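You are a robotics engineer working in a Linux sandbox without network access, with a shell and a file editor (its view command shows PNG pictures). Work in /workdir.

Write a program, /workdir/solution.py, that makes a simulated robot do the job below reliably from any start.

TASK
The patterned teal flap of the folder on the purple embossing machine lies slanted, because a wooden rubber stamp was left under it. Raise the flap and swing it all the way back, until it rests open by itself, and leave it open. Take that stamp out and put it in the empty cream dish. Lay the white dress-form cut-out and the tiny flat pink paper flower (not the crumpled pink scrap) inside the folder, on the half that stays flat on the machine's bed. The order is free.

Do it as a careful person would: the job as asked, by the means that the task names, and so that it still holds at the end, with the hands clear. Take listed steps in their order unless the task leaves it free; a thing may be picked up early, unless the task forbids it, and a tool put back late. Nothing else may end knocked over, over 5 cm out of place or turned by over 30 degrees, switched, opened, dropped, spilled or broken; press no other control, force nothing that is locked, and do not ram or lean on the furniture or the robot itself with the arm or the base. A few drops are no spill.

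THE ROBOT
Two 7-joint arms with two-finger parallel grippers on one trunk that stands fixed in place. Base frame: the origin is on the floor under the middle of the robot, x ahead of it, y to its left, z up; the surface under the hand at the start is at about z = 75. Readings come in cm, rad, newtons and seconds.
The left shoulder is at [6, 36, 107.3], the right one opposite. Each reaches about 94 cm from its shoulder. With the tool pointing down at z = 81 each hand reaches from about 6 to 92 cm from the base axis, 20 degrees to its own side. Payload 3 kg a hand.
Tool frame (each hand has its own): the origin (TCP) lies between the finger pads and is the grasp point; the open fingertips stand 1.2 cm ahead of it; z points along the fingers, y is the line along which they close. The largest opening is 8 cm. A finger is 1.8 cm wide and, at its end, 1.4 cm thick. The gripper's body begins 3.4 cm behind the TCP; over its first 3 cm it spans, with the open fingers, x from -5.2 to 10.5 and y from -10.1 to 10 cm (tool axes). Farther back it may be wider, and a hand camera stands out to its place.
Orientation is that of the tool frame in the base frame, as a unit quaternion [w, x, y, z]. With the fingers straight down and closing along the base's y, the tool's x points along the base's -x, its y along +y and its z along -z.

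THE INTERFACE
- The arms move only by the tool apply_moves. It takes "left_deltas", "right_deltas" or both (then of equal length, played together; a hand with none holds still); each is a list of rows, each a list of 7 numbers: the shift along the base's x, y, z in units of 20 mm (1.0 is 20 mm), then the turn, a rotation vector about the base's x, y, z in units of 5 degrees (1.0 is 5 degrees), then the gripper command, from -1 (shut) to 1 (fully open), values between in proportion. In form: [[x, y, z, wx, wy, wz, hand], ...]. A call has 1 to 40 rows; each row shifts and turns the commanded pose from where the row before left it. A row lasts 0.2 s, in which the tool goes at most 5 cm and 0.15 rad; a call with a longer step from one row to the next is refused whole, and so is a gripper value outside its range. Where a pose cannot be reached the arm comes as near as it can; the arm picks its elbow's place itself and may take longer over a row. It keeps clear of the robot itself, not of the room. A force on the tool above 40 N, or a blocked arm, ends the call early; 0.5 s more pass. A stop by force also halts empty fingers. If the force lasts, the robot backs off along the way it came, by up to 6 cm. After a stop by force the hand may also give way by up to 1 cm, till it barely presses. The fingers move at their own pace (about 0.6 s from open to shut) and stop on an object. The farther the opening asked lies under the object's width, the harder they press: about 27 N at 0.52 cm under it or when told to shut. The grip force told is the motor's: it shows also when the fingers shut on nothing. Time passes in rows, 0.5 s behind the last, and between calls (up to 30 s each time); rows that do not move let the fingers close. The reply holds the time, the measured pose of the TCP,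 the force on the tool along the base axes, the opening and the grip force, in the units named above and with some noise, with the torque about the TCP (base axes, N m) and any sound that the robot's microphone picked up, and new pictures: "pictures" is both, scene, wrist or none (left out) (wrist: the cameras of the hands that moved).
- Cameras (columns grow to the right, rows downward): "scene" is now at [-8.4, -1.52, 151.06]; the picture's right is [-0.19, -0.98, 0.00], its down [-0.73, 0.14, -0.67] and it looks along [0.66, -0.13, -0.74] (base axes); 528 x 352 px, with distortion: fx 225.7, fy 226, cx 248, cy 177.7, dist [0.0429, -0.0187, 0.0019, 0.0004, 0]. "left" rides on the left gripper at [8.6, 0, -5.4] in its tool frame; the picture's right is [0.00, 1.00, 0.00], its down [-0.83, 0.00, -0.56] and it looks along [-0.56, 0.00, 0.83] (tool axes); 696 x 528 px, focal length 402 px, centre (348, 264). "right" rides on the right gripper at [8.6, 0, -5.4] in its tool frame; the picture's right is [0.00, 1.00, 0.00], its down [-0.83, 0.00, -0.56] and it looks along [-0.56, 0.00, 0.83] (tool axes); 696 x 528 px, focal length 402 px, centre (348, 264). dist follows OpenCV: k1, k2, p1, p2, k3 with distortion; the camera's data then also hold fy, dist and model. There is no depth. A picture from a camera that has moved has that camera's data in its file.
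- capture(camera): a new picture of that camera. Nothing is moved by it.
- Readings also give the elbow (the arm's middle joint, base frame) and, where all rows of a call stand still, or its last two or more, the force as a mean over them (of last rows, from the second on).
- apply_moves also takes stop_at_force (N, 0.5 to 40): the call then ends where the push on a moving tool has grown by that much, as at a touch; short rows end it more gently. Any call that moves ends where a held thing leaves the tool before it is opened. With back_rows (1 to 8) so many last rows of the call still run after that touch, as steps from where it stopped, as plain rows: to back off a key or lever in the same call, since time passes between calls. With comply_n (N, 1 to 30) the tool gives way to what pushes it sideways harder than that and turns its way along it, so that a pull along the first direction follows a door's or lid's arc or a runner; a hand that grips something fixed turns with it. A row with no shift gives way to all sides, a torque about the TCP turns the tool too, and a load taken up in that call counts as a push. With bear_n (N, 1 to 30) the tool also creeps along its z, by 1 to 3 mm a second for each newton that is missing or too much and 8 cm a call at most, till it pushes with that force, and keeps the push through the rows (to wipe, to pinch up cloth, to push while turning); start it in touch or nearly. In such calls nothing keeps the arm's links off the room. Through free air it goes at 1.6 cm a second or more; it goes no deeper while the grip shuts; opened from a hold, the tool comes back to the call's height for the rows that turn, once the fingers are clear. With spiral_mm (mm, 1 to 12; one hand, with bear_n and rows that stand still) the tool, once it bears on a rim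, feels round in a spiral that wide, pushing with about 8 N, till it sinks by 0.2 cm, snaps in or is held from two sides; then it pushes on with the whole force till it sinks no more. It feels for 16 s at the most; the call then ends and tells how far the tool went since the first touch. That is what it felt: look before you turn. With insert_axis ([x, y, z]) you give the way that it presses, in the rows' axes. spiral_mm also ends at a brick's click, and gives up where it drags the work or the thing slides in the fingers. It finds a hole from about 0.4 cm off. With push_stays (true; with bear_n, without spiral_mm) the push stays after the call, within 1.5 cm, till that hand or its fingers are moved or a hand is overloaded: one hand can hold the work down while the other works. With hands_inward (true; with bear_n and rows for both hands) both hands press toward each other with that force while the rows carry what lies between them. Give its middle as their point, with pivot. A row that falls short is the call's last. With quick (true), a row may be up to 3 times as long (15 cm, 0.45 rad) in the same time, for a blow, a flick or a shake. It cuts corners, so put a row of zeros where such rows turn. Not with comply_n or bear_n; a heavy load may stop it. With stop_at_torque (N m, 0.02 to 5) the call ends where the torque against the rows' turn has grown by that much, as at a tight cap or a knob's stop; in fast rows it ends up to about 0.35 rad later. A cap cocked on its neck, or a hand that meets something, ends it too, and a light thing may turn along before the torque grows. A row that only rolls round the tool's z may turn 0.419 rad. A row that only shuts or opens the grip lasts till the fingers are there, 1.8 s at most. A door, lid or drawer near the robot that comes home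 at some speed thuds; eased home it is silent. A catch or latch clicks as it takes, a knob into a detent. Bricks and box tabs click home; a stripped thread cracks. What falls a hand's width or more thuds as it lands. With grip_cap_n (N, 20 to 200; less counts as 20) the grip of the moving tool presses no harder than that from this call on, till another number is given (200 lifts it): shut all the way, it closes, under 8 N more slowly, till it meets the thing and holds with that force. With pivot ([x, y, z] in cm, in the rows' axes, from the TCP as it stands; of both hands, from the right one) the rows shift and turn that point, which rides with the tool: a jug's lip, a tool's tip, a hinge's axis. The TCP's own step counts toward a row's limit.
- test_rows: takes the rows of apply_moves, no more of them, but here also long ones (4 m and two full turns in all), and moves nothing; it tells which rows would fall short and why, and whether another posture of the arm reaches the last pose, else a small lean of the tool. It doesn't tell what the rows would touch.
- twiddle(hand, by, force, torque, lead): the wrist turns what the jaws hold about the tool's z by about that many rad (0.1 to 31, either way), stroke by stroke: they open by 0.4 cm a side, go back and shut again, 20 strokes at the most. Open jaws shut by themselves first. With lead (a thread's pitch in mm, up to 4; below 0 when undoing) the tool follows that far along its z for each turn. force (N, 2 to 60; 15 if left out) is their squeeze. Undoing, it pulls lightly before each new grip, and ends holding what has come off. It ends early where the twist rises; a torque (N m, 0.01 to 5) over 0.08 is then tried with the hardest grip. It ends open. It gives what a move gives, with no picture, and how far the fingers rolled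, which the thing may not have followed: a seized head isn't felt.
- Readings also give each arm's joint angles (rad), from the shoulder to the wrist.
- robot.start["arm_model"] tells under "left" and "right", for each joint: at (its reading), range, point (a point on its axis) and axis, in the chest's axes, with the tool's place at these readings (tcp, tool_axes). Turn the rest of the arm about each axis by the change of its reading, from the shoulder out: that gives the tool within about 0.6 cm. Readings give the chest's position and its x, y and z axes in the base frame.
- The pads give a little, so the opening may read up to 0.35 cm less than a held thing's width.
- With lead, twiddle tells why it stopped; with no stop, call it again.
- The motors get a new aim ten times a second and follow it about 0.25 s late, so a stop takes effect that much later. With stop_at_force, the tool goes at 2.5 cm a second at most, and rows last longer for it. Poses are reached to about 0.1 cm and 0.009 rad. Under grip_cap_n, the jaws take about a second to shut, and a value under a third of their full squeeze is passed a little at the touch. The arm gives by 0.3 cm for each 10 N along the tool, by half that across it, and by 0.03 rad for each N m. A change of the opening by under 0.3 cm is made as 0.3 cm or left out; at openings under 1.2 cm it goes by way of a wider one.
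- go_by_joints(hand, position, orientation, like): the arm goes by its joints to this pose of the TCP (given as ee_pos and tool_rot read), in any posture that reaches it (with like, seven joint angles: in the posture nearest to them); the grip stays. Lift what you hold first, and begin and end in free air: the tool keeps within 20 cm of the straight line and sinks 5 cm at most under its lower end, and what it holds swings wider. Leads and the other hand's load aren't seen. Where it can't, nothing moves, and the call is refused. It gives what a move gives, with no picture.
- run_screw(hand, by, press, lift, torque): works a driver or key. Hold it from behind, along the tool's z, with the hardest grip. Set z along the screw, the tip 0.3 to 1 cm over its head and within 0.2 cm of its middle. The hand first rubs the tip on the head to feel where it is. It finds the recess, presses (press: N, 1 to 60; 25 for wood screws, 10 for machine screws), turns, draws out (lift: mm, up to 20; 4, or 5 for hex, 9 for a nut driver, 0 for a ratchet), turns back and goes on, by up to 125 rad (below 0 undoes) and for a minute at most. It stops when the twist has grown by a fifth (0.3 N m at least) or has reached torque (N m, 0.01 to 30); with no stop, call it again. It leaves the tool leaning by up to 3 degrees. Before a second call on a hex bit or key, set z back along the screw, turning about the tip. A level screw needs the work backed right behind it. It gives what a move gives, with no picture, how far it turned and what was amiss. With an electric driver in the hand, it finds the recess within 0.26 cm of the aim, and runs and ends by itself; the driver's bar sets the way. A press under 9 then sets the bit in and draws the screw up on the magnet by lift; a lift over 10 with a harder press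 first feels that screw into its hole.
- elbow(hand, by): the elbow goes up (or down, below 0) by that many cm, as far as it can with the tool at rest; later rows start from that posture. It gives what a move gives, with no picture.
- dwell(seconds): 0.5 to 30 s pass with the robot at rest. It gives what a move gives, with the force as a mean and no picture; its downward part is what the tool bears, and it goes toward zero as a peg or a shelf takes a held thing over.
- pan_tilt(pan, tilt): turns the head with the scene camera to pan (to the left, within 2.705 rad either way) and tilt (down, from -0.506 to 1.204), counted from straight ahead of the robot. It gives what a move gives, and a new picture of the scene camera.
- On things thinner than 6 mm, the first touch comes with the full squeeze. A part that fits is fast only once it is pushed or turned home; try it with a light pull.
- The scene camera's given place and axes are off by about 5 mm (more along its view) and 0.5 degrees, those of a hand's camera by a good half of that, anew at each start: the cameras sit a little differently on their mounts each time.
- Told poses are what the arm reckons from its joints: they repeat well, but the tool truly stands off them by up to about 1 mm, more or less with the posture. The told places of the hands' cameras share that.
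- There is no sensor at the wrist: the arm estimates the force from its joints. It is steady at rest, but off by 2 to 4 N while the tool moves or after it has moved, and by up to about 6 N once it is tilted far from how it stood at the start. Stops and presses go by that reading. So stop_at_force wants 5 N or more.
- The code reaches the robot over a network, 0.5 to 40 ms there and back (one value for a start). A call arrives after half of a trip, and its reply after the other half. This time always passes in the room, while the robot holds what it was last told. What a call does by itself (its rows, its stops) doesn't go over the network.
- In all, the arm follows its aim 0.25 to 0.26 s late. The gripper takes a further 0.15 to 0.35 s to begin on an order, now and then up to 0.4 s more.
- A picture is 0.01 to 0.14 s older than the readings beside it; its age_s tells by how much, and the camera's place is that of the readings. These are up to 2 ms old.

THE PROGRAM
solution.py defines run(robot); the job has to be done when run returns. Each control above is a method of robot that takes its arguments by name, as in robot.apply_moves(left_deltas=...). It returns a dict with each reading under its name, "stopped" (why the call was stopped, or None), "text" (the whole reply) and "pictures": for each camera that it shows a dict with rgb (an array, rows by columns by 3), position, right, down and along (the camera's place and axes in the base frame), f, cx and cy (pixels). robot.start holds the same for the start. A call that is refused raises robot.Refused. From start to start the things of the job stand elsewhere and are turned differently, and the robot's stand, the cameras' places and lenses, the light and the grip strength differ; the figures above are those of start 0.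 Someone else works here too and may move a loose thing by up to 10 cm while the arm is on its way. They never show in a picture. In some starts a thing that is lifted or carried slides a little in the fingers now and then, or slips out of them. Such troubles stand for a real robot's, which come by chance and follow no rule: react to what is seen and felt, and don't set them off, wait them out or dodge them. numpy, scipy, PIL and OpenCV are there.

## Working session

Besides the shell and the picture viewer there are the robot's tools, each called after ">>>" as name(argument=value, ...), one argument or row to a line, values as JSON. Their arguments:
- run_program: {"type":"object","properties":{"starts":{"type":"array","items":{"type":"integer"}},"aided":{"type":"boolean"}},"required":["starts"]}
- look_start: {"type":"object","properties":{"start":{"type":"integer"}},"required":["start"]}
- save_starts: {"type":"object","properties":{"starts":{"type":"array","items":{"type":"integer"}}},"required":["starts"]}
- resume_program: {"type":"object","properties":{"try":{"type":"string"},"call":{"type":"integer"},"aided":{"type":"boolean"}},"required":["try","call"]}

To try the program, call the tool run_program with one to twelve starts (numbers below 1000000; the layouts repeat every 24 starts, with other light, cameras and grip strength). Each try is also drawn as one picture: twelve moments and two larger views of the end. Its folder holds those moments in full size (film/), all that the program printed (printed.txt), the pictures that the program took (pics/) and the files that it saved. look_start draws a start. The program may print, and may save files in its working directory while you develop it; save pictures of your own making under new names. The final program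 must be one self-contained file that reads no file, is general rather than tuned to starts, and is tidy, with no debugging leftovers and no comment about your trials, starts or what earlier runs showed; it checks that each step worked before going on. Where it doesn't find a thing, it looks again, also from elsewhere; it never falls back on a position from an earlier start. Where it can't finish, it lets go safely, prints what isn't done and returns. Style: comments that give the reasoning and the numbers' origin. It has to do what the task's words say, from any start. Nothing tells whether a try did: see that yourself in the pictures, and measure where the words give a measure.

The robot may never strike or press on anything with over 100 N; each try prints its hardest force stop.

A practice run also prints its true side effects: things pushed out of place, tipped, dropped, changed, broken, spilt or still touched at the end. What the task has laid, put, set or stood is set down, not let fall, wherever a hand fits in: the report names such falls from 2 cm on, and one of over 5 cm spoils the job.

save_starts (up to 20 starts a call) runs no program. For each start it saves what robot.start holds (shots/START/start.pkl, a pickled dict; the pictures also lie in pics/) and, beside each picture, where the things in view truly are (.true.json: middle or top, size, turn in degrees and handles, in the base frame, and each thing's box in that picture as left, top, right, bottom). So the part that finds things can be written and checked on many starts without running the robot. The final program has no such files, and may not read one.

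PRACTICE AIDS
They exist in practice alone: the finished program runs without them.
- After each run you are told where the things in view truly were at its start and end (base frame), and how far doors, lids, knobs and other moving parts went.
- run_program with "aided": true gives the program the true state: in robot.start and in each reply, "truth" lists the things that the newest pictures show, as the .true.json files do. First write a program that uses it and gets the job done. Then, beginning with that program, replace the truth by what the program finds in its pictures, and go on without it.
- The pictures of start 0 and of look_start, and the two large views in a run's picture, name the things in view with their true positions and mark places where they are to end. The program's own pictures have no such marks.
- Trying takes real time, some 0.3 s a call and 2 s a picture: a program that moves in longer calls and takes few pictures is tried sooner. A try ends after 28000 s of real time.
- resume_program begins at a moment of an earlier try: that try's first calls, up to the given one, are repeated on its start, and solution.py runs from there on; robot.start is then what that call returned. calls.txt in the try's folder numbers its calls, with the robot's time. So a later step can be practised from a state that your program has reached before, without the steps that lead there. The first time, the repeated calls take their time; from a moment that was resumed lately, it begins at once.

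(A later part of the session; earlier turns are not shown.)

```bash
cd /workdir; cat src/3_eyes.py
```

```text
# ---------------------------------------------------------------- seeing

class View:
    """A picture of a hand's camera as log brightness and two log colour ratios, which shadows
    hardly change. The fingers' grey shanks give the white balance."""

    def __init__(self, picture, pose, opening, load=None):
        self.pose = pose
        self.position = np.array(picture["position"], float)
        self.axes = np.array([picture[name] for name in ("right", "down", "along")])
        self.focal, self.centre = picture["f"], np.array([picture["cx"], picture["cy"]])
        self.burnt = picture["rgb"][..., 1] > 250
        logs = np.log(cv2.GaussianBlur(picture["rgb"].astype(np.float32), (0, 0), 0.8) + 3.0)
        self.colours = np.dstack([logs[..., 1], logs[..., 0] - logs[..., 1], logs[..., 2] - logs[..., 1]])

        def seen(points):
            return self.project(points @ axes_of(pose).T + pose[:3])

        shanks = seen(np.array([[0.95, side * (opening / 2 + 1.3), -1.65] for side in (-1, 1)])).astype(int)
        patches = [self.colours[v - 12:v + 12, u - 12:u + 12, 1:].reshape(-1, 2) for u, v in shanks]
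        self.colours[..., 1:] -= np.median(np.vstack(patches), axis=0)
        own = np.zeros(self.burnt.shape, np.uint8)
        for points in [box_skin(*box, 9.0) for box in finger_boxes(opening)] + ([] if load is None else [load]):
            cv2.fillConvexPoly(own, cv2.convexHull(seen(points).astype(np.int32)), 1)
        self.free = cv2.dilate(own, np.ones((21, 21), np.uint8)) == 0

    def project(self, points):
        ahead = (points - self.position) @ self.axes.T
        return self.centre + self.focal * ahead[..., :2] / np.maximum(ahead[..., 2:], 0.5)

    def ray(self, pixel):
        ray = np.array([*(pixel - self.centre) / self.focal, 1.0]) @ self.axes
        return ray / np.linalg.norm(ray)

    def on_level(self, point, z):
        """Where the line of sight through the point is at height z."""
        ray = point - self.position
        return self.position + ray * (z - self.position[2]) / ray[..., 2:]

    def mount_error(self):
        """How far the camera is from its told place, in the tool's axes. Each wide-open finger shows
        a "<" where its black pad meets the grey shank, and the corner's place on the tool is known."""
        axes = axes_of(self.pose)
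        across, targets = [], []
        for side in (1, -1):
            grey = self.colours[:, ::side, 0]
            fall = np.clip(np.roll(grey, 2, 1) - np.roll(grey, -2, 1), -0.6, 0.6)
            mark = cv2.polylines(np.zeros((101, 101), np.float32), [np.array([[73, 1], [50, 50], [71, 85]])], False, 1.0)
            fit = cv2.filter2D(fall, -1, mark)[398:478, 75:155]     # 40 px, or 0.8 cm, round its usual place
            v, u = np.add(np.unravel_index(fit.argmax(), fit.shape), (398, 75))
            ray = self.ray(np.array([u if side == 1 else grey.shape[1] - 1 - u, v])) @ axes
            across.append(np.eye(3) - np.outer(ray, ray))
            targets.append(across[-1] @ [0.8, -4.9 * side, -0.47])
        return np.linalg.solve(sum(across), sum(targets)) - (self.position - self.pose[:3]) @ axes

    def sample(self, points, pixel):
        """The colours at a map of points that lie `pixel` cm apart, and which of them are seen."""
        where = self.project(points).astype(np.float32)
        blur = 0.4 * pixel * self.focal / np.linalg.norm(points.mean((0, 1)) - self.position)
        colours = cv2.remap(cv2.GaussianBlur(self.colours, (0, 0), blur), where, None, cv2.INTER_LINEAR,
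                            borderMode=cv2.BORDER_REPLICATE)
        return colours, cv2.remap(self.free.astype(np.float32), where, None, cv2.INTER_NEAREST)

    def teal(self):
        """From -1 (not teal) to 1; the folder's red-to-green ratio is -0.18, that of grey 0.02. Glare
        tells nothing, and nor does the purple housing, whose blue shows through the flap."""
        vote = np.clip((-0.06 - self.colours[..., 1]) / 0.05, -1.0, 1.0)
        return np.where(self.burnt | (self.colours[..., 2] > 0.08), np.maximum(vote, 0.0), vote) * self.free


def folder_sheets(machine):
    """The corners of the flat half and of the flap."""
    return [np.array([machine.on_flap(side * FLAP_HALF, radius, angle) for side, radius in
                      ((-1, 0.0), (1, 0.0), (1, FLAP_WIDTH), (-1, FLAP_WIDTH))]) for angle in (0.0, machine.flap)]


def fit_machine(views, guess, fixed):
    """Lays the folder's two sheets over what is teal in the views; if `fixed`, only the flap may
    move. Returns the machine, and the share of the sheets that is teal less the share that is not."""
    votes = [cv2.resize(view.teal(), None, fx=0.5, fy=0.5, interpolation=cv2.INTER_AREA) for view in views]

    def covers(machine):
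        for view, vote in zip(views, votes):
            cover = np.zeros(vote.shape, np.uint8)
            for sheet in folder_sheets(machine):
                cv2.fillConvexPoly(cover, np.round((view.project(sheet) - 0.5) * 8).astype(np.int32), 1, shift=4)
            yield vote[cover > 0]

    def misfit(values):
        return -sum(inside.sum() for inside in covers(Machine(*values)))

    def refined(values, spread):
        simplex = values + spread * np.vstack([np.zeros(4), np.diag([2.0, 2.0, 4.0, 12.0])])
        return optimize.minimize(misfit, values, method="Nelder-Mead",
                                 options=dict(initial_simplex=simplex, xatol=0.05, fatol=5.0)).x

    place = guess.x, guess.y, guess.yaw
    if fixed:
        fits = [(*place, flap) for flap in np.arange(0.0, 160.0)]
    else:
        fits = [refined(refined(np.array([*place, flap]), 1.0), 0.3) for flap in (20.0, 60.0, 100.0, 150.0)]
    machine = Machine(*min(fits, key=misfit))
    inside = np.concatenate(list(covers(machine)))
    return machine, inside.sum() / (np.abs(inside).sum() + 1000.0)


@dataclass
class Looks:
    """The outline of a thing's top round the point where it is held, the turn after which that
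    repeats, its size, and its two colour ratios."""
    outline: np.ndarray
    period: float
    size: tuple
    colour: tuple


def rosette(radius, petals=0.0):
    angles = np.radians(np.arange(0, 360, 6))
    return (radius + petals * np.cos(5 * angles))[:, None] * np.column_stack([np.cos(angles), np.sin(angles)])


# One side of the dress form, from its foot over hips, waist and bust to its neck.
FORM_SIDE = np.array([(-4.7, 1.03), (-4.55, 1.03), (-4.3, 0.45), (-3.7, 0.28), (-2.55, 0.25), (-2.5, 1.05),
                      (-2.35, 1.33), (-1.8, 1.43), (-1.0, 1.3), (0.2, 0.85), (0.7, 0.87), (1.5, 1.25), (2.05, 1.3),
                      (2.35, 1.13), (2.45, 0.38), (2.9, 0.2), (3.2, 0.3), (3.5, 0.22), (3.65, 0.05)])
LOOKS = {
    "form": Looks(np.vstack([FORM_SIDE, FORM_SIDE[::-1] * (1, -1)]), 360, (8.4, 2.4, 0.3), (0.02, -0.03)),
    "flower": Looks(rosette(0.92, 0.1), 72, (2.0, 2.0, 0.5), (0.26, 0.06)),
    "stamp": Looks(np.array([(1, 1), (-1, 1), (-1, -1), (1, -1)]) * (2.83, 1.53), 180, (5.8, 3.2, 2.6), (0.14, -0.29)),
    "dish": Looks(rosette(DISH_RADIUS), 6, (9.0, 9.0, DISH_RIM - TABLE), (0.07, -0.06)),
}
RUBBER = (0.8, -0.2)    # the colour of the stamp's underside


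def level_map(middle, reach, pixel):
    ticks = np.arange(-round(reach / pixel), round(reach / pixel) + 1) * pixel
    return middle + np.dstack([*np.meshgrid(ticks, ticks), np.zeros((len(ticks),) * 2)])


def slopes(image):
    """The gradient as complex numbers; a colour ratio's step counts three times that of brightness."""
    image = cv2.GaussianBlur(image * np.float32([1, 3, 3]) if image.ndim == 3 else image, (0, 0), 0.8)
    return cv2.Scharr(image, -1, 1, 0, scale=1 / 16) + 1j * cv2.Scharr(image, -1, 0, 1, scale=1 / 16)


def edge_field(colours):
    """Squaring a slope doubles its angle, so that bright on dark and dark on bright count alike; the
    division lets all steps over about 0.15 count alike."""
    squares = slopes(colours) ** 2
    return squares.sum(-1) / (cv2.dilate(np.abs(squares).sum(-1), np.ones((5, 5))) + 0.15 ** 2)


def likeness(colours, colour, spread):
    return np.exp(-((colours[..., 1:] - np.float32(colour)) ** 2).sum(-1) / (2 * spread ** 2))


def stencil(outline, pixel):
    """Weights that average over an outline's inside, and over the edge field along its rim."""
    half = int(np.abs(outline).max() / pixel) + 4
    fine = np.zeros((8 * half + 4,) * 2, np.float32)
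    cv2.fillPoly(fine, [np.round(outline / pixel * 4 + 4 * half + 1.5).astype(np.int32)], 1.0)
    inside = cv2.resize(fine, None, fx=0.25, fy=0.25, interpolation=cv2.INTER_AREA)
    rim = slopes(inside) ** 2
    return inside / inside.sum(), rim / np.abs(rim).sum()


def match(view, colour, outlines, points, pixel, allowed, count):
    """The places in a level map where sharp edges run all round one of the outlines (by yaw) and
    the colour inside is right: (fit, point, yaw), best first. A true thing fits by 0.35 to 0.65."""
    colours, seen = view.sample(points, pixel)
    edges, alike = seen * edge_field(colours), seen * likeness(colours, colour, 0.11)

    def mean(image, weights):
        return cv2.filter2D(image, -1, weights, borderType=cv2.BORDER_CONSTANT)

    stencils = {yaw: stencil(outline, pixel) for yaw, outline in outlines.items()}
    fits = np.array([(mean(edges.real, rim.real) + mean(edges.imag, rim.imag)) / np.maximum(mean(seen, np.abs(rim)), 0.7)
                     * np.sqrt(np.clip(mean(alike, inside) / np.maximum(mean(seen, inside), 0.5), 0, 1))
                     for inside, rim in stencils.values()])
    best = fits.max(0)
    best *= allowed & (best == ndimage.maximum_filter(best * allowed, 9))
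    found = []
    for v, u in zip(*np.unravel_index(np.argsort(-best, axis=None)[:count], best.shape)):
        # Chance fits lack a side or two: the geometric mean over eight sectors of the rim shows that.
        yaw = list(stencils)[fits[:, v, u].argmax()]
        rim = stencils[yaw][1]
        half = len(rim) // 2
        edge, shown = (np.pad(image, half)[v:v + len(rim), u:u + len(rim)] for image in (edges, seen))
        down, right = np.mgrid[-half:half + 1, -half:half + 1]
        sector = ((np.degrees(np.arctan2(down, right)) - yaw + 22.5) % 360 // 45).astype(int).ravel()
        weight = np.bincount(sector, (shown * np.abs(rim)).ravel()) + 1e-9
        support = np.maximum(np.bincount(sector, (edge * rim.conj()).real.ravel()) / weight, 0.02)
        evenness = np.exp(np.average(np.log(support), weights=weight)) / np.average(support, weights=weight)
        found.append((best[v, u] * evenness, points[v, u], yaw))
    return sorted(found, key=lambda fit: -fit[0])


def sightings(view, name, middle, reach, allowed):
    """The best fits of a thing whose top is level with `middle`: on a coarse map, then on a fine one."""
    looks = LOOKS[name]

    def turned(yaws):
        return {yaw: looks.outline @ turn_z(yaw)[:2, :2].T for yaw in yaws}

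    points = level_map(middle, reach, 0.2)
    coarse = match(view, looks.colour, turned(range(0, looks.period, 12)), points, 0.2, allowed(points), 12)
    for _, point, yaw in [fit for fit in coarse[:3] if fit[0] > 0.1]:
        outlines = turned([0] if name == "dish" else range(yaw - 12, yaw + 13, 2))
        slack = 0.6
        if name == "stamp":     # the wooden sides, 2.2 cm high, are of the top's colour and join its outline
            slack = 1.5
            for turn, top in outlines.items():
                foot = view.on_level(point + np.column_stack([top, [-2.2] * 4]), point[2]) - point
                outlines[turn] = cv2.convexHull(np.float32([*top, *foot[:, :2]]))[:, 0]
        near = level_map(point, looks.size[0] / 2 + 3.0, 0.08)
        yield match(view, looks.colour, outlines, near, 0.08, np.linalg.norm(near - point, axis=-1) < slack, 1)[0]


class WireFrame:
    """The stamp or the form as edges and coloured spots, to be fitted in any attitude."""

    def __init__(self, name):
        self.stamp = name == "stamp"
        self.colours = LOOKS[name].colour, RUBBER
        if self.stamp:      # a box: wood all round, but for its underside and a stripe along that
            half = np.diag([*LOOKS[name].outline[0], 1.25])
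            edges = [(n + m - half[k], n + m + half[k], n, m) for k in range(3)
                     for n in (half[k - 1], -half[k - 1]) for m in (half[k - 2], -half[k - 2])]
            sides = [*half[:2], *-half[:2]]
            spots = [(n + 0.2 * UP, n, 0) for n in sides] + [(n - 1.1 * UP, n, 1) for n in sides]
            spots += [(way * half[2] + (x, 0, 0), way * UP, way < 0) for way in (1, -1) for x in (-1.8, 1.8)]
        else:
            corners = np.pad(LOOKS[name].outline, ((0, 0), (0, 1)))
            edges = [(a, b, UP, -UP) for a, b in zip(corners, np.roll(corners, 1, 0))]
            spots = [((x, 0, 0), UP, 0) for x in (-1.8, 0.0, 1.8)]
        rows = []           # a point on an edge, the edge's direction, the normals of its two faces
        for a, b, *normals in edges:
            count = round(np.linalg.norm(b - a) / (0.9 if self.stamp else 0.45))
            rows += [[a + (b - a) * (k + 0.5) / count, *map(unit, (b - a, *normals))] for k in range(count)]
        self.points, self.ways, *self.normals = np.float32(rows).transpose(1, 0, 2)
        x, y, z = self.ways.T
        direction = np.where(z, 1, np.round(np.arctan2(y, x) / (np.pi / 4)) % 4)
        self.groups = np.float32(direction[:, None] == np.unique(direction))
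        self.spots, self.spot_normals = np.float32([(spot, unit(normal)) for spot, normal, _ in spots]).transpose(1, 0, 2)
        self.spot_colours = np.eye(2)[[int(colour) for *_, colour in spots]]

    def scores(self, axes, middles, views, fields, machine):
        """For many poses: how well the edges in sight are borne out, times how right the colours are."""
        bare = True
        if not self.stamp:      # the form is thin enough to slide under the bed's plate
            local = self.points @ np.float32(turn_z(machine.yaw).T @ axes).swapaxes(1, 2) + machine.to_local(middles)[:, None]
            low, high = np.array([*MACHINE_BOXES[1][:2], (PLATFORM - 0.1, BED - 0.5)]).T
            bare = ((local < low) | (local > high)).any(-1)
        support = count = colour = weight = 0.0
        for view, (edges, alike) in zip(views, fields):
            turned = np.float32(view.axes @ axes).swapaxes(1, 2)
            origin = np.float32((middles - view.position) @ view.axes.T)[:, None]
            eye = -(turned * origin).sum(-1) / np.linalg.norm(origin, axis=-1)

            def sample(image, points):
                ahead = points @ turned + origin
                flat = ahead[..., :2] / ahead[..., 2:]
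                return cv2.remap(image, np.float32(flat * view.focal + view.centre), None, cv2.INTER_LINEAR), flat

            found, flat = sample(edges, self.points)
            way = self.ways @ turned
            du, dv = np.moveaxis(way[..., :2] - flat * way[..., 2:], -1, 0)
            along = (found[..., 0] * (dv ** 2 - du ** 2) - found[..., 1] * 2 * du * dv) / (du ** 2 + dv ** 2 + 1e-9)
            shown = bare & (np.maximum(*(eye @ normals.T for normals in self.normals)) > (0.05 if self.stamp else 0.5))
            support, count = support + (shown * along) @ self.groups, count + (shown * found[..., 2]) @ self.groups
            facing = np.maximum(eye @ self.spot_normals.T, 0.0) * found[..., 2].mean(1)[:, None]
            colour = colour + (facing * (sample(alike, self.spots)[0] * self.spot_colours).sum(-1)).sum(1)
            weight = weight + facing.sum(1)
        # Edges of every direction have to be there, and a third of them has to be in sight.
        support = np.maximum(support, 0.0) / np.maximum(count, 0.35 * len(views) * self.groups.sum(0))
        return np.exp(np.log(support + 0.02).mean(1)) * np.sqrt(colour / np.maximum(weight, 0.1))

    def fit(self, views, place, reach, machine):
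        """Scores random poses round the place, and improves the best by random steps, on ever sharper
        pictures. Returns the best score (0.27 to 0.5 for the true thing), and its axes and middle."""
        random = np.random.default_rng(0)
        tries, limits = int(40000 + 500 * reach ** 2), (180, 90, 180) if self.stamp else (180, 45, 0)
        middles = random.uniform((*place[:2] - reach, TABLE + 0.3), (*place[:2] + reach, BED + 3.0), (tries, 3))
        axes = Rotation.from_euler("ZYX", random.uniform(-1, 1, (tries, 3)) * limits, degrees=True).as_matrix()
        for blur, kept, rounds in ((0.5, 10000, 6), (0.3, 2000, 20), (0.15, 300, 60), (0.07, 40, 100)):     # blur in cm
            fields = []
            for view in views:
                edges = edge_field(view.colours) * view.free
                images = np.dstack([edges.real, edges.imag, *(likeness(view.colours, c, 0.18) for c in self.colours)])
                images = cv2.GaussianBlur(images, (0, 0), blur * view.focal / np.linalg.norm(middles.mean(0) - view.position))
                fields.append((np.dstack([images[..., :2], np.float32(view.free)]), images[..., 2:].copy()))
            scores = np.concatenate([self.scores(axes[k:k + 20000], middles[k:k + 20000], views, fields, machine)
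                                     for k in range(0, len(axes), 20000)])
            best = np.argsort(-scores)[:kept]
            scores, axes, middles = scores[best], axes[best], middles[best]
            for _ in range(rounds):
                shift, turn = blur * random.normal(size=(2, kept, 3)) * random.uniform(0.2, 1.2, (kept, 1))
                new = Rotation.from_rotvec(turn / 2.5).as_matrix() @ axes, middles + shift
                new_scores = self.scores(*new, views, fields, machine)
                better = new_scores > scores
                scores[better], axes[better], middles[better] = new_scores[better], new[0][better], new[1][better]
        return scores.max(), axes[scores.argmax()], middles[scores.argmax()]


def raised_points(first, others, middle, reach):
    """Points that stand over the table: where the first view's edges agree with those of the other
    views at a height of 1 to 10 cm, and clearly better than on the table or the floor."""
    pixel = 0.15
    points = level_map(middle, reach, pixel)
    colours, seen = first.sample(points, pixel)
    mine = slopes(colours)

    def common(a, b):
        return cv2.GaussianBlur((a * b.conj()).real.sum(-1), (0, 0), 3.5)

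    levels = np.array([0.0, *np.arange(TABLE, TABLE + 10.1, 0.25)])
    strength = common(mine, mine) + 0.06 ** 2
    votes, voters = np.zeros((2, len(levels), *seen.shape))
    for other, (k, z) in itertools.product(others, enumerate(levels)):
        colours, also_seen = other.sample(first.on_level(points, z), pixel)
        theirs = slopes(colours)
        also_seen = cv2.erode(also_seen, np.ones((9, 9)))
        votes[k] += also_seen * common(mine, theirs) / np.sqrt(strength * (common(theirs, theirs) + 0.06 ** 2))
        voters[k] += also_seen
    agreement = votes / np.maximum(voters, 1)
    height, best = levels[agreement.argmax(0)], agreement.max(0)
    sure = (cv2.erode(seen, np.ones((9, 9))) * voters[1] > 0) & (height >= TABLE + 1.0)
    sure &= (best > 0.75) & (best > agreement[:3].max(0) + 0.25)
    sure = ndimage.binary_opening(sure, np.ones((3, 3))) & ((np.abs(mine) ** 2).sum(-1) > strength)
    return first.on_level(points[sure], height[sure][:, None])


class Eyes:
    """Takes pictures with the hands and finds things in them."""

    SURE = 0.3      # chance fits stay under this

    def __init__(self, robot, arms, room):
        self.robot, self.arms, self.room = robot, arms, room
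        self.mount_errors = {hand: [] for hand in HANDS}
        self.first_views = [self.view(hand, robot.start["pictures"][hand]) for hand in HANDS]

    def view(self, hand, picture, load=None):
        view = View(picture, self.arms.pose(hand), self.arms.width(hand), load)
        if self.arms.width(hand) > OPEN - 0.1:
            self.mount_errors[hand].append(view.mount_error())
        if self.mount_errors[hand]:
            view.position += axes_of(view.pose) @ np.median(self.mount_errors[hand], axis=0)
        return view

    def look(self, hand, load=None):
        return self.view(hand, self.robot.capture(camera=hand)["pictures"][hand], load)

    @staticmethod
    def rough_machine(views):
        """A first guess from the largest teal patch, if it has at least a fifth of the folder's area."""
        best, best_area = None, 40.0
        for view in views:
            _, _, stats, middles = cv2.connectedComponentsWithStats((view.teal() > 0.5).astype(np.uint8))
            for count, pixel in zip(stats[1:, cv2.CC_STAT_AREA], middles[1:]):
                ray = view.ray(pixel)
                if ray[2] < -0.4:
                    point = view.on_level(view.position + ray, BED + 2.0)
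                    area = count * ((point - view.position) @ view.axes[2] / view.focal) ** 2
                    if area > best_area:
                        best, best_area = Machine(point[0], point[1] + FLAP_WIDTH / 2, 0.0, 20.0), area
        return best

    def supports(self, name):
        """What the thing may lie on: its height, the middle and reach of the search, and where it is."""
        machine, dish = self.room.machine, self.room.dish

        def within(k):
            return lambda points: box_distance(machine.to_local(points)[..., :2], MACHINE_BOXES[k][:2]) < 0

        def in_dish(points):
            return np.linalg.norm(points[..., :2] - dish, axis=-1) < DISH_RADIUS

        on_platform, on_bed = within(0), within(1)
        desk, bed = machine.to_base([-14.0, -6.0, 0.0])[:2], machine.to_base([0.0, -6.5, 0.0])[:2]
        if name == "dish":
            return [(TABLE, desk, 32.0, lambda points: ~on_platform(points))]
        return [(TABLE, desk, 32.0, lambda points: ~on_platform(points) & ~in_dish(points)),
                (TABLE + (1.2 if name == "stamp" else 0.7), dish, 9.0, in_dish),
                (PLATFORM, bed, 15.0, lambda points: on_platform(points) & ~on_bed(points)),
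                (BED, bed, 15.0, on_bed)]

    def find(self, name, views):
        """The thing where it fits best, on any support and in any of the views; or None."""
        size = LOOKS[name].size
        things = [Thing(name, top - size[2] * UP, yaw, size, fit)
                  for view, (level, middle, reach, allowed) in itertools.product(views, self.supports(name))
                  for fit, top, yaw in sightings(view, name, np.array([*middle, level + size[2]]), reach, allowed)
                  if fit > self.SURE]
        return max(things, key=lambda thing: thing.fit, default=None)

    def find_tumbled(self, name, views, place, reach):
        """The stamp or the form within `reach` of a place, lying any way up or leaning on something; or None."""
        fit, axes, middle = WireFrame(name).fit(views, place, reach, self.room.machine)
        if fit < 0.24:
            return None
        # Across the stamp is taken the more level of its length and breadth, for the pads to close along.
        across = 0 if name == "stamp" and abs(axes[2, 0]) < abs(axes[2, 1]) + 0.25 else 1
        yaw = np.degrees(np.arctan2(-axes[0, across], axes[1, across]))
        back, _, up = -axes[:, 2] @ turn_z(yaw) * (1, 1, -1)
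        pitch = np.degrees(np.arctan2(back, up))
        if abs(wrap(pitch, 90.0)) < 12.0:       # the fit errs by up to 10 degrees
            pitch = 90.0 * round(pitch / 90.0)
        size = LOOKS[name].size
        thing = Thing(name, middle, yaw, (size[1 - across], size[across], size[2]), fit, True, pitch)
        return replace(thing, foot=2 * middle - thing.middle())
```

```bash
cd /workdir; cat src/4_plan.py
```

```text
# ---------------------------------------------------------------- planning

@dataclass
class Grasp:
    hand: str
    pose: np.ndarray
    lean: float             # of the hand from the held thing
    turn: float             # likewise
    width: float            # of the thing between the pads
    opening: float          # on the way down
    load: np.ndarray        # points of the held thing, in the tool's axes
    foot: np.ndarray        # the middle of its foot, likewise
    thing: Thing


class Planner:
    """Chooses hands, postures and routes that are in reach and clear of the room."""

    HOVER = 7.0             # from this height over its grasp a thing is in the middle of the picture
    FLAP_GAP = 4.5          # the opening that takes in the flap's edge, allowing for 6 degrees of error

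    def __init__(self, arms, room):
        self.arms, self.room = arms, room
        self.failed = []    # poses in which the hand met something unseen, or took nothing

    def route(self, hand, start, goal):
        """For the empty hand: up, across and down. 88 cm clears the small things on the desk; higher
        routes, or ones drawn back toward the robot, are for passing the raised flap."""
        options = []
        for height, back in itertools.product((88.0, 93.0, 98.0, 103.0), (0.0, 4.0, 10.0)):
            vias = [at_height(shifted(pose, (-back, 0, 0)), max(height, pose[2])) for pose in (start, goal)]
            options.append((height + 2 * back, [start, *vias, goal]))
        opening = self.arms.opening[hand]

        def clearance(path, enough):
            # The two ends were checked when they were chosen, and may be meant to be tight.
            inner = [pose for pose in steps_along(path, 2.0, 10.0)
                     if min(np.linalg.norm(pose[:3] - end[:3]) for end in (start, goal)) > 2.5]
            return self.room.clearance(hand, inner, opening, enough=enough) if inner else np.inf

        _, path = best_option(options, clearance, wanted=2.0, least=0.5)
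        return path and path[1:]

    def swing(self, goal_angle):
        """A hand and its poses to lead the flap's free edge, loosely between the fingers, to an angle.
        The fingers may stand askew to the flap by 32 degrees, which keeps the wide gripper off the
        desk at both ends of the arc, and lets the hand tilt toward its own shoulder for reach."""
        machine = self.room.machine
        # Under a low flap there is room for a finger only if the hand comes in a little over its plane.
        first = max(machine.flap, min(machine.flap + 5.0, 20.0))
        angles = np.linspace(first, goal_angle, int(abs(goal_angle - first) / 5) + 2)
        options = []
        for hand, along, low, high, bias in itertools.product(HANDS, (-3.0, -4.5, -6.0), (2, 8, 15, 22),
                                                              (8, 15, 22, 29), range(-30, 31, 10)):
            leans = np.interp(np.abs(angles - 90), (15, 60), (high, low))
            sides = np.clip(90 - angles + bias, -max(35.0, angles.max() - 120), max(40.0, 60 - angles.min()))
            askew = np.abs(sides - (90 - angles))
            if askew.max() <= 32:
                options.append((low + 0.6 * high + 0.5 * abs(bias) + 5 * abs(along), (hand, along, leans, sides, askew)))

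        def poses(hand, along, leans, sides, _):
            def pose(k, radius):
                turn = Rotation.from_euler("ZXY", [machine.yaw, sides[k], -leans[k]], degrees=True).as_matrix()
                return self.arms.pose_with(hand, machine.on_flap(along, radius, angles[k]),
                                           turn @ np.diag([-1.0, 1.0, -1.0]))
            inside, outside = FLAP_WIDTH - 0.9, FLAP_WIDTH + 3.8
            return pose(0, outside), [pose(k, inside) for k in range(len(angles))], pose(-1, outside)

        def clearance(option, enough):
            before, arc, after = poses(*option)
            legs = [([before, arc[0]], angles[0]), ([arc[-1], after], angles[-1])]
            legs += [([pose], angle) for pose, angle in zip(arc, angles)]
            least = np.inf
            for path, angle in legs:
                least = min(least, self.room.clearance(option[0], path, self.FLAP_GAP, touch=("flap",), enough=enough,
                                                       machine=replace(machine, flap=angle)))
                if least < enough:
                    break
            return least

        _, option = best_option(options, clearance, wanted=1.2)
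        return option and (option[0], *poses(*option), option[4])

    def grasp_at(self, hand, thing, turn, askew, lean, side, offset):
        """The hand is turned by `turn` + `askew` from the thing; closing, the pads square it up. Flat
        things are pinched with the fingertips on their support. The stamp is held by its top 1.1 cm,
        since fingers at its ends do not fit under the dish's rim; deeper if its place is less sure."""
        length, width, height = thing.size
        depth = height if thing.name != "stamp" else 1.7 if thing.tumbled else 1.1
        axes = thing.axes()
        top = 0.5 / max(abs(axes[2, 0]) / length, abs(axes[2, 2]) / height)     # over its middle
        tips = turn_z(turn) @ [offset, 0.0, height / 2] + (top - depth) * axes[2]       # in the thing's axes
        if thing.name == "form":
            width = 2 * np.interp(tips[0] + np.linspace(-0.9, 0.9, 7), *FORM_SIDE.T).max()
        elif thing.name == "stamp" and turn % 180:
            width = length
        pose = make_pose(thing.foot + axes @ tips, self.arms.unwound(hand, thing.yaw + turn + askew), lean, side)
        pose[:3] -= TIP * axes_of(pose)[:, 2]
        lean = wrap(lean - thing.pitch * np.cos(np.radians(turn)))
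        to_tool = turn_z(turn) @ axes_of(make_pose(thing.foot, 0.0, lean))
        foot = TIP * UP - tips @ to_tool
        opening = min(OPEN, width + 2.4 + abs(askew) / 25)
        return Grasp(hand, pose, lean, turn, width, opening, foot + box_skin(*thing.box()) @ to_tool, foot, thing)

    def grasps(self, thing):
        """All ways to take the thing, with their costs. The hand leans about the line along which it
        closes, so that the pads stay flat on the thing's sides. To keep the wide gripper off the
        flap, the housing or clutter, it may also stand askew, and for the stamp tilt sideways. Paper
        that lies against a step of the machine is taken off its middle."""
        if thing.name == "stamp":
            ways = [(90, 0, 3)] + [(0, askew, abs(askew)) for askew in (0, -15, 15, -30, 30)]
            leans, lean_cost, sides, offsets = range(-30, 31, 5), 0.5, (0, -4, 4, -8, 8, -15, 15), (0,)
        else:
            form = thing.name == "form"
            ways = ([(0, askew, 0.3 * abs(askew)) for askew in (0, -20, 20, -40, 40)] if form
                    else [(turn, 0, 0) for turn in range(0, 180, 15)])
            leans, lean_cost, sides = range(-24, 25, 6), 5.0, (0,)
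            offsets = (0, -1, 1, -2, 2, -2.8, 2.8) if form else (0, -0.6, 0.6)
        if thing.pitch:
            ways, leans, lean_cost = [(0, 0, 0)], range(-35, 36, 5), 1.0
        for hand, (turn, askew, cost), flip, lean, side, offset in itertools.product(
                HANDS, ways, (0, 180), leans, sides, offsets):
            grasp = self.grasp_at(hand, thing, turn + flip, askew, lean, side, offset)
            if self.arms.reaches(hand, grasp.pose):
                cost += lean_cost * abs(grasp.lean) + side ** 2 / 8 + (offset and 40 + 10 * abs(offset))
                cost += 60 * sum(np.linalg.norm(off[:3]) < 0.8 and abs(wrap(off[3], 180.0)) < 25.0
                                 for off in grasp.pose - np.reshape(self.failed, (-1, 6)))
                yield cost + 0.04 * abs(grasp.pose[3]), grasp

    def grasp_clearance(self, grasp, enough):
        """The fingertips may meet the thing's support, but not a step of the machine beside it."""
        pads = np.vstack([box_skin(*box) for box in finger_boxes(grasp.opening)[::2]])
        local = self.room.machine.to_local(pads @ axes_of(grasp.pose).T + grasp.pose[:3])
        if min(box_distance(local, box).min() for box in MACHINE_BOXES[:2]) < -0.45:
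            return -np.inf
        at_dish = np.linalg.norm(grasp.thing.foot[:2] - self.room.dish) < DISH_RADIUS + 1.0
        return self.room.clearance(grasp.hand, [shifted(grasp.pose, self.HOVER * UP), grasp.pose], grasp.opening,
                                   touch=("table", "bed", "dish")[:2 + int(at_dish)], enough=enough)

    def put_pose(self, grasp, foot, yaw, tip=(0.0, 0.0)):
        """The hand's pose with the thing's foot at `foot`, the hand at `yaw`, the thing tipped by `tip`."""
        pose = make_pose(foot, self.arms.unwound(grasp.hand, yaw), grasp.lean)
        pose[4:] += tip
        pose[:3] = foot - axes_of(pose) @ grasp.foot
        return pose

    def tips(self, hand, foot, amounts):
        """Extra tilts that lean the fingers away from the shoulder, which lengthens the reach."""
        out = foot - self.arms.shoulder[hand]
        return [(amount, amount * np.array([out[1], -out[0]]) / np.hypot(out[0], out[1])) for amount in amounts]

    def dish_puts(self, grasp):
        """The stamp's corners rest on the dish's wall, 1.2 cm over the table."""
        if abs(grasp.lean) > 45.0:
            return
        foot = np.array([*self.room.dish, TABLE + 1.2])
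        for yaw, (amount, tip) in itertools.product(range(-180, 180, 15), self.tips(grasp.hand, foot, (0, 5, 10, 15))):
            pose = self.put_pose(grasp, foot, yaw, tip)
            tips = np.vstack([box_skin(*box) for box in finger_boxes(grasp.width + 0.8)]) @ axes_of(pose).T + pose[:3]
            over_wall = np.linalg.norm(tips[:, :2] - foot[:2], axis=1) > DISH_RADIUS - 1.0
            pose[2] += max(0.0, DISH_RIM + 0.15 - tips[over_wall, 2].min())
            yield 3 * amount + 0.05 * abs(pose[3] - grasp.pose[3]), pose

    def folder_puts(self, grasp):
        """Places in the near part of the flat half, where the reach is shortest: the form lengthwise,
        the flower beside it, each 1.4 cm or more inside the edges. The stamp comes here only to be
        gripped anew: crosswise, far from the flap and the housing."""
        machine, name = self.room.machine, grasp.thing.name
        if name == "flower":
            spots = [(a, b, 2 * np.hypot(a + 4, b + 4.3)) for a in (-4.0, -1.0, 2.0) for b in (-3.3, -4.3, -6.6, -9.8)]
            yaws = range(-180, 180, 30)
        else:
            spots = [(-1.3, -9.3, 0), (-1.3, -6.6, 10), (-1.3, -4.2, 20)] if name == "form" else [(-3.0, -9.6, 0)]
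            yaws = [machine.yaw + grasp.turn + turn for turn in ((0, 180) if name == "form" else (90, -90))]
        for (a, b, cost), yaw in itertools.product(spots, yaws):
            foot = machine.to_base([a, b, BED])
            for amount, tip in self.tips(grasp.hand, foot, (0, 3, 6, 9, 12, 16, 20)):
                pose = self.put_pose(grasp, foot, yaw, tip)
                yield cost + 3 * amount + 0.05 * abs(pose[3] - grasp.pose[3]), pose

    def rolling_puts(self, grasp):
        """A toppled stamp is turned toward its rubber side by as much as the hand can lean out over the
        bed's near edge. Turned by 65 degrees it has passed its edge, and settles on its next face."""
        machine = self.room.machine
        for most, turn in itertools.product((65, 55, 45, 35), range(-180, 180, 15)):
            lean = np.clip(grasp.lean, -most, most)
            rest = abs(grasp.lean - lean)
            if rest <= max(25.0, abs(grasp.thing.pitch) - 65.0):
                pose = make_pose((0.0, 0.0, 0.0), self.arms.unwound(grasp.hand, machine.yaw + turn), lean)
                load = grasp.load @ axes_of(pose).T
                yield 2 * rest, shifted(pose, machine.to_base([-3.0, -8.6, BED]) - [*load.mean(0)[:2], load[:, 2].min()])

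    def carry(self, grasp, start, put):
        """The cost of a way to a point over `put`, and that way. So that what slips falls only a little,
        the load passes 1.2 cm over the bed, and round the front of the flap and the dish where it has to."""
        machine = self.room.machine
        options = []
        for rise, front in itertools.product((1.2, 3.0, 6.0, 17.0), (None, -12.0, -15.0, -18.0, -22.0)):
            ends = []
            for pose in (start, put):
                lowest = (grasp.load @ axes_of(pose).T)[:, 2].min()
                ends.append(at_height(pose, max(pose[2], BED + rise - lowest)))
            vias = [] if front is None else [
                shifted(end, turn_z(machine.yaw) @ [min(0.0, front - machine.to_local(end[:3])[0]), 0, 0]) for end in ends]
            options.append((6 * rise + (0 if front is None else -front), [ends[0], *vias, ends[1]]))
        return best_option(options, lambda path, enough: self.room.clearance(
            grasp.hand, path, grasp.width, grasp.load, enough=enough), wanted=1.15)

    def put(self, grasp, start, goal, taken):
        """The cost, the pose and the way to set the held thing down in the "dish" or the "folder",
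        clear of the points in `taken`. If there is none, the cost is infinite."""
        toppled = grasp.thing.name == "stamp" and grasp.thing.pitch
        puts = self.dish_puts if goal == "dish" else self.rolling_puts if toppled else self.folder_puts
        options = [(cost, pose) for cost, pose in puts(grasp) if self.arms.reaches(grasp.hand, pose)]
        taken = cKDTree(np.reshape(taken, (-1, 3))[:, :2])
        spread = np.vstack([grasp.load, *(box_skin(*box) for box in finger_boxes(grasp.width + 1.0)[::2])])

        def clearance(pose, enough):
            if taken.query((spread @ axes_of(pose).T + pose[:3])[:, :2])[0].min() < 0.6:
                return -np.inf
            return self.room.clearance(grasp.hand, [shifted(pose, 5 * UP), pose], grasp.width + 1.0,
                                       touch=("table", "bed", "dish"), enough=enough)

        best = np.inf, None, None
        for _ in range(4):
            cost, pose = best_option(options, clearance)
            if cost + 25 >= best[0]:        # 25 is what a low way round the flap costs
                break
            way_cost, way = self.carry(grasp, start, pose)
            best = min(best, (cost + way_cost, pose, way), key=lambda put: put[0])
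            options = [option for option in options if abs(option[1][3] - pose[3]) > 10]
        return best

    def fetch(self, thing, goal, taken):
        """The cheapest clear grasp from which the thing can also be set down; or None."""
        best, best_cost = None, np.inf
        put_costs = Counter()       # by what decides how the thing can be set down
        for cost, grasp in sorted(self.grasps(thing), key=lambda pair: pair[0]):
            kind = grasp.hand, grasp.lean, thing.name != "flower" and grasp.turn
            if cost + put_costs[kind] < best_cost:
                gap = self.grasp_clearance(grasp, 0.5)
                cost += 40 * max(0.0, 1.2 - gap)
                if gap >= 0.5 and cost + put_costs[kind] < best_cost:
                    put_costs[kind] = self.put(grasp, grasp.pose, goal, taken)[0]
                    if cost + put_costs[kind] < best_cost:
                        best, best_cost = grasp, cost + put_costs[kind]
        return best
```

```bash
cd /workdir; cat src/5_job.py
```

```text
# ---------------------------------------------------------------- the job

class Job:
    """Looks, does the first thing that is still to do, and looks again, till nothing is left. So each
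    step is checked, and whatever slipped, was moved or fell back is simply done once more."""

    TRIES = 8       # for each step
    # Where the hand takes its pictures (place from the hinge's middle, lean). The first two show
    # the desk from places 15 cm apart, for heights; the third shows all of the folder.
    SURVEY = (((-23.0, -12.0, 101.0), -14.0), ((-19.0, 2.0, 101.0), -12.0), ((-12.0, -5.0, 99.0), -5.0))
    # For a thing that they miss: close over the bed, which may glare from afar, and round about.
    SEARCH = (((-7.0, -8.0, 96.0), -18.0), ((-10.0, 9.0, 100.0), -14.0), ((-28.0, 6.0, 96.0), -14.0),
              ((-28.0, -18.0, 96.0), -14.0), ((-10.0, -20.0, 100.0), -14.0), ((-20.0, -6.0, 92.0), -5.0))

    def __init__(self, robot):
        self.arms = Arms(robot)
        self.room = Room(self.arms)
        self.eyes = Eyes(robot, self.arms, self.room)
        self.plan = Planner(self.arms, self.room)
        self.views = []
        self.stamp = None
        self.last_held = {}     # where the hand last had each thing
        self.fallen = set()
        self.tries = Counter()
        self.left = ["open the flap", "put the stamp in the dish", "lay the dress form", "lay the flower"]

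    def run(self):
        self.find_machine()
        while self.next_step():
            self.survey()

    def next_step(self):
        """Judges the newest views and acts. Returns False when all is done."""
        flap = self.room.machine.flap
        if flap < 70.0:         # it hides the stamp, and would fall back from here
            return self.swing(FLAP_UPRIGHT)
        stamp = self.stamp or self.search("stamp")
        self.tick("open the flap", flap > FLAP_OPEN - 10.0)
        if not self.tick("put the stamp in the dish", self.room.in_dish(stamp) and abs(stamp.pitch) < 25.0):
            return self.move_stamp(stamp)
        if "open the flap" in self.left:
            return self.swing(FLAP_OPEN)
        form = self.search("form")
        if not self.tick("lay the dress form", self.in_folder(form)):
            flower = self.eyes.find("flower", self.views)
            return self.fetch(form, "folder", footprint(flower) if flower and self.in_folder(flower) else ())
        flower = self.search("flower")
        apart = cKDTree(footprint(form)).query(flower.foot)[0] > 0.7
        if not self.tick("lay the flower", self.in_folder(flower) and apart):
            return self.fetch(flower, "folder", footprint(form))
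        return False

    def tick(self, task, done):
        self.left = [other for other in self.left if other != task] + ([] if done else [task])
        return done

    def attempt(self, step):
        self.tries[step] += 1
        if self.tries[step] > self.TRIES:
            raise GiveUp(f"{self.TRIES} tries with the {step} failed")

    def in_folder(self, thing):
        """Whether all of its outline lies on the flat half, give or take the 2 mm that seeing errs by."""
        along, across, height = self.room.machine.to_local(footprint(thing)).T
        return (height.min() > BED - 0.1 and np.abs(along).max() < FLAP_HALF + 0.2
                and -FLAP_WIDTH - 0.2 < across.min() and across.max() < -0.4)

    # ------------------------------------------------------------ getting about

    @staticmethod
    def parking(hand):
        """High and drawn back to the hand's own side, clear of the other arm's work."""
        side = 1 if hand == "left" else -1
        return make_pose((46.0, 30.0 * side, 104.0), -42.0 * side, 12.0)

    def go(self, hand, goal):
        start = self.arms.pose(hand)
        if np.abs(start - goal).max() < 0.5:
            return True
        path = [goal] if self.room.machine is None else self.plan.route(hand, start, goal)
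        return bool(path) and not self.arms.move(hand, path) and np.linalg.norm((self.arms.pose(hand) - goal)[:3]) < 1.0

    def travel(self, hand, goal):
        """Takes the empty, open hand to a pose, with the other one out of its way. Tells whether it got there."""
        other = HANDS[1 - HANDS.index(hand)]
        self.go(other, self.parking(other))
        if self.arms.opening[hand] < OPEN:
            self.arms.grip(hand, OPEN)
        return self.go(hand, goal)

    def let_go(self):
        """Sets down what a hand still holds, straight below it, and takes both hands away."""
        for hand in HANDS:
            if self.arms.opening[hand] == 0.0:
                self.set_down(hand, self.arms.pose(hand), self.arms.pose(hand)[2] - TABLE, self.arms.width(hand))
            self.go(hand, self.parking(hand))

    # ------------------------------------------------------------ looking

    def view_from(self, place, lean):
        machine = self.room.machine
        pose = make_pose(machine.to_base(place), machine.yaw, lean)
        middle = machine.to_base([0.0, -FLAP_WIDTH / 2, 0.0])
        near, far = HANDS if middle[1] < 0 else HANDS[::-1]
        hand = near if self.arms.reaches(near, pose) or not self.arms.reaches(far, pose) else far
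        self.travel(hand, pose)
        return self.eyes.look(hand)     # a picture from short of the pose is good too

    def find_machine(self):
        """The teal folder is looked for in the first pictures, then along the desk from their height."""
        guess = self.eyes.rough_machine(self.eyes.first_views)
        for x, y in itertools.product((55.0, 40.0, 68.0), (-5.0, 25.0, -35.0)):
            if guess is None:
                hand = "left" if y > 0 else "right"
                self.travel(hand, make_pose((x, y, 108.0), 0.0, -8.0))
                guess = self.eyes.rough_machine([self.eyes.look(hand)])
        if guess is None:
            raise GiveUp("the teal folder is not to be seen")
        self.room.machine = guess
        for _ in range(3):
            views = [self.view_from(*station) for station in self.SURVEY]
            self.room.machine, share = fit_machine(views, self.eyes.rough_machine(views) or guess, fixed=False)
            if share > 0.6 and np.hypot(self.room.machine.x - guess.x, self.room.machine.y - guess.y) < 6.0:
                return self.survey(views)
            guess = self.room.machine
        raise GiveUp("the teal patch does not have the folder's shape")

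    def survey(self, views=None):
        """Measures the flap, and finds the dish, the stamp and whatever else stands about."""
        room = self.room
        self.views = views or [self.view_from(*station) for station in self.SURVEY]
        room.machine, _ = fit_machine(self.views, room.machine, fixed=True)
        room.dish = self.search("dish").foot[:2]
        desk = room.machine.to_base([-14.0, -6.0, TABLE])
        room.set_clutter(raised_points(self.views[1], self.views[::2], desk, 32.0))
        self.stamp = self.locate("stamp")
        if self.stamp:
            room.unclutter(self.stamp)

    def locate(self, name):
        """A thing that has fallen may have bounced, and may lie any way up; the flower looks much the same then."""
        usual = self.eyes.find(name, self.views)
        if name not in self.fallen or name == "flower" or usual and usual.fit > 0.45:     # toppled, they fit by less
            return usual
        tumbled = self.eyes.find_tumbled(name, self.views, self.last_held[name], 18.0 if name == "stamp" else 10.0)
        if tumbled:     # two pictures from closer by, in front of the flap, settle its height and attitude
            a, b, _ = self.room.machine.to_local(tumbled.middle())
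            close = [self.view_from((min(a, -15.0), b + side, 87.0), 0.0) for side in (-5.0, 5.0)]
            tumbled = self.eyes.find_tumbled(name, self.views + close, tumbled.middle(), 1.5)
        if usual and tumbled:
            apart = np.linalg.norm(usual.middle() - tumbled.middle())
            if apart < 0.8 and not tumbled.pitch or apart > 4.0 and usual.fit > tumbled.fit:
                return usual
        return tumbled or usual

    def search(self, name):
        """In the survey's views, then from elsewhere; last, in case it has toppled from the hand."""
        thing = self.locate(name)
        for station in self.SEARCH:
            thing = thing or self.eyes.find(name, [self.view_from(*station)])
        if thing is None and name in self.last_held:
            self.fallen.add(name)
            thing = self.locate(name)
        if thing is None:
            raise GiveUp(f"the {name} is not to be seen")
        if thing.tumbled or name == "stamp":
            self.room.unclutter(thing)
        return thing

    # ------------------------------------------------------------ the flap

    def swing(self, angle):
        """Takes the flap's free edge between the fingers, without pinching it, and leads it round."""
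        self.attempt("flap")
        plan = self.plan.swing(angle)
        if plan is None:
            raise GiveUp("no hand gets at the flap's edge")
        hand, before, arc, after, askew = plan
        arms = self.arms
        if not self.travel(hand, before):
            return True
        arms.grip(hand, self.plan.FLAP_GAP)
        if arms.move(hand, arc[:1], step=1.0, stop_at_force=10.0):
            arms.move(hand, [before], step=1.0)
            return True
        for first in range(0, len(arc) - 1, 6):
            # The narrowest gap in which the flap lies askew with 0.4 cm of play on either side.
            slant = np.radians(askew[first:first + 7].max())
            arms.grip(hand, max(1.4, 2 * (TIP * np.sin(slant) + 0.4) / np.cos(slant)))
            if arms.move(hand, arc[first + 1:first + 7], step=1.2, stop_at_force=15.0):
                after = shifted(arms.pose(hand), -5.0 * axes_of(arms.pose(hand))[:, 2])
                break
        arms.grip(hand, 3.5)
        arms.move(hand, [after], step=1.0)
        return True

    # ------------------------------------------------------------ the loose things

    def move_stamp(self, stamp):
        """The upright flap may be in the way at the stamp, the open one at the dish. If neither lets
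        one grip do it, the stamp is first set down where it is easier to get at."""
        machine = self.room.machine
        other = FLAP_UPRIGHT if machine.flap > 120.0 else FLAP_OPEN
        for goal, flap in itertools.product(("dish", "folder"), (machine.flap, other)):
            self.room.machine = replace(machine, flap=flap)
            grasp = self.plan.fetch(stamp, goal, ())
            self.room.machine = machine
            if grasp:
                return self.swing(flap) if flap == other else self.fetch(stamp, goal, (), grasp)
        raise GiveUp("no hand gets at the stamp")

    def fetch(self, thing, goal, taken, grasp=None):
        self.attempt(thing.name)
        grasp = grasp or self.plan.fetch(thing, goal, taken)
        if grasp is None:
            raise GiveUp(f"no hand gets at the {thing.name}")
        grasp = self.aim(grasp)
        if grasp:
            if self.pick(grasp):
                if not thing.tumbled:
                    self.fallen.discard(thing.name)
                self.draw_out(grasp)
                self.deliver(grasp, goal, taken)
            self.last_held[thing.name] = self.arms.pose(grasp.hand)[:3]
        return True

    def aim(self, grasp):
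        """Looks at the thing from just over the grasp, and corrects that. None if it is no longer there."""
        old = grasp.thing
        if not self.travel(grasp.hand, shifted(grasp.pose, self.plan.HOVER * UP)):
            return None
        if old.tumbled:         # it has just been seen from close by
            return grasp
        new = self.eyes.find(old.name, [self.eyes.look(grasp.hand)])
        if new is None:
            return None
        turn = 0.0 if old.name == "flower" else wrap(new.yaw - old.yaw, 180.0)
        if np.linalg.norm(new.foot - old.foot) > 0.8 or abs(turn) > 8.0:
            return None
        return replace(grasp, pose=grasp.pose + np.array([*(new.foot - old.foot), turn, 0.0, 0.0]))

    def touch_down(self, hand, pose, beyond):
        """Down to a touch, or to `beyond` cm under the pose; tells how far over the pose it ends. The
        force reading drifts, so a touch well over the pose counts only when it is felt there twice.
        From a touch the hand goes 1 mm back: fingers that move while they press on something jam."""
        arms, felt = self.arms, np.inf
        if arms.pose(hand)[2] > pose[2] + 1.5:
            arms.move(hand, [shifted(pose, 1.2 * UP)], step=1.0, stop_at_force=10.0)
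        while arms.move(hand, [shifted(pose, -beyond * UP)], step=0.15, stop_at_force=TOUCH):
            before, felt = felt, arms.pose(hand)[2]
            arms.move(hand, [at_height(pose, felt + 0.1)])
            if felt < pose[2] + 0.3 or felt > before - 0.2:
                break
        return arms.pose(hand)[2] - pose[2]

    def pick(self, grasp):
        """Tells whether the fingers have closed on something of the thing's width."""
        arms, hand, stamp = self.arms, grasp.hand, grasp.thing.name == "stamp"
        arms.grip(hand, grasp.opening)
        # Paper is taken where the fingertips touch its support. A leaning piece has none under it, and
        # is kept at the tips too: higher up, a thin edge may stay caught in a pad.
        beyond = 0.0 if stamp else 0.3 if grasp.thing.tumbled else 1.5
        if self.touch_down(hand, grasp.pose, beyond) < 0.8:
            arms.grip(hand, 0.0, grip_cap_n=200 if stamp else 20)       # paper gets the lightest grip
            if abs(arms.width(hand) - grasp.width) < 0.9 and not arms.readings["stopped"]:
                return True
            arms.grip(hand, grasp.opening)
        arms.move(hand, [shifted(grasp.pose, self.plan.HOVER * UP)], step=2.0)
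        self.plan.failed.append(grasp.pose)
        return False

    def draw_out(self, grasp):
        """What has slid under the bed's plate is drawn out level before it is lifted."""
        here = self.arms.pose(grasp.hand)
        load = grasp.load @ axes_of(grasp.pose).T + grasp.pose[:3]
        under = load[box_distance(self.room.machine.to_local(load), MACHINE_BOXES[1]) < -0.6]
        if len(under) and not grasp.thing.pitch:
            out = (here[:3] - under.mean(0)) * (1, 1, 0)
            out /= np.linalg.norm(out)
            self.arms.move(grasp.hand, [shifted(here, out * (np.ptp(under @ out) + 2.0))], step=0.5, stop_at_force=15.0)

    def deliver(self, grasp, goal, taken):
        """Carries the thing to its place. If the way is barred, it goes back to where it was taken."""
        arms, hand = self.arms, grasp.hand
        width, trail = arms.width(hand), [arms.pose(hand)]
        for _ in range(3):
            _, pose, path = self.plan.put(grasp, arms.pose(hand), goal, taken)
            if path is None:
                break
            stopped = arms.move(hand, path[:1], step=1.0)
            trail.append(path[0])
            for via in path[1:]:
                stopped = stopped or arms.move(hand, [via], step=2.0)
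                trail += [] if stopped else [via]
            if stopped:                                 # fingers that have lost their thing need time to shut
                arms.grip(hand, 0.0)
            if arms.width(hand) < 0.6 * width:          # it slipped out; the next survey finds it
                self.fallen.add(grasp.thing.name)
                arms.move(hand, [shifted(arms.pose(hand), 4.0 * UP)])
                return arms.grip(hand, OPEN)
            if stopped or np.linalg.norm((arms.pose(hand) - path[-1])[:3]) > 1.0:
                break
            if goal == "folder":
                return self.set_down(hand, pose, 0.8, width)
            dish = self.eyes.find("dish", [self.eyes.look(hand, grasp.load)])
            shift = np.zeros(2) if dish is None else dish.foot[:2] - self.room.dish
            self.room.dish = self.room.dish + shift
            if np.linalg.norm(shift) < 0.6:
                return self.set_down(hand, shifted(pose, (*shift, 0.0)), 0.5 * grasp.thing.tumbled, width)
        arms.move(hand, trail[:0:-1] or trail, step=2.0)
        return self.set_down(hand, trail[0], 0.3, width)

    def set_down(self, hand, pose, beyond, width):
        """Opens by just 1 cm, so as to shove nothing, and goes straight up."""
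        self.touch_down(hand, pose, beyond)
        self.arms.grip(hand, width + 1.0)
        here = self.arms.pose(hand)
        self.arms.move(hand, [shifted(here, 2.0 * UP), shifted(here, 5.0 * UP)], step=1.0)


def footprint(thing):
    """Points that cover the thing where it lies."""
    outline = LOOKS[thing.name].outline
    points = np.vstack([a + (b - a) * np.linspace(0, 1, 4)[:, None] for a, b in zip(outline, np.roll(outline, 1, 0))])
    points = np.vstack([points * (1.0, squeeze) for squeeze in (1.0, 0.6, 0.2)])
    return thing.foot + np.column_stack([points, np.zeros(len(points))]) @ thing.axes().T


def run(robot):
    job = Job(robot)
    try:
        job.run()
        print("Done: the flap lies open, the stamp is in the dish, the form and the flower are in the folder.")
    except (GiveUp, robot.Refused) as reason:
        print(f"Stopped, because {reason}. Not done, or not confirmed: {'; '.join(job.left)}.")
    job.let_go()
```

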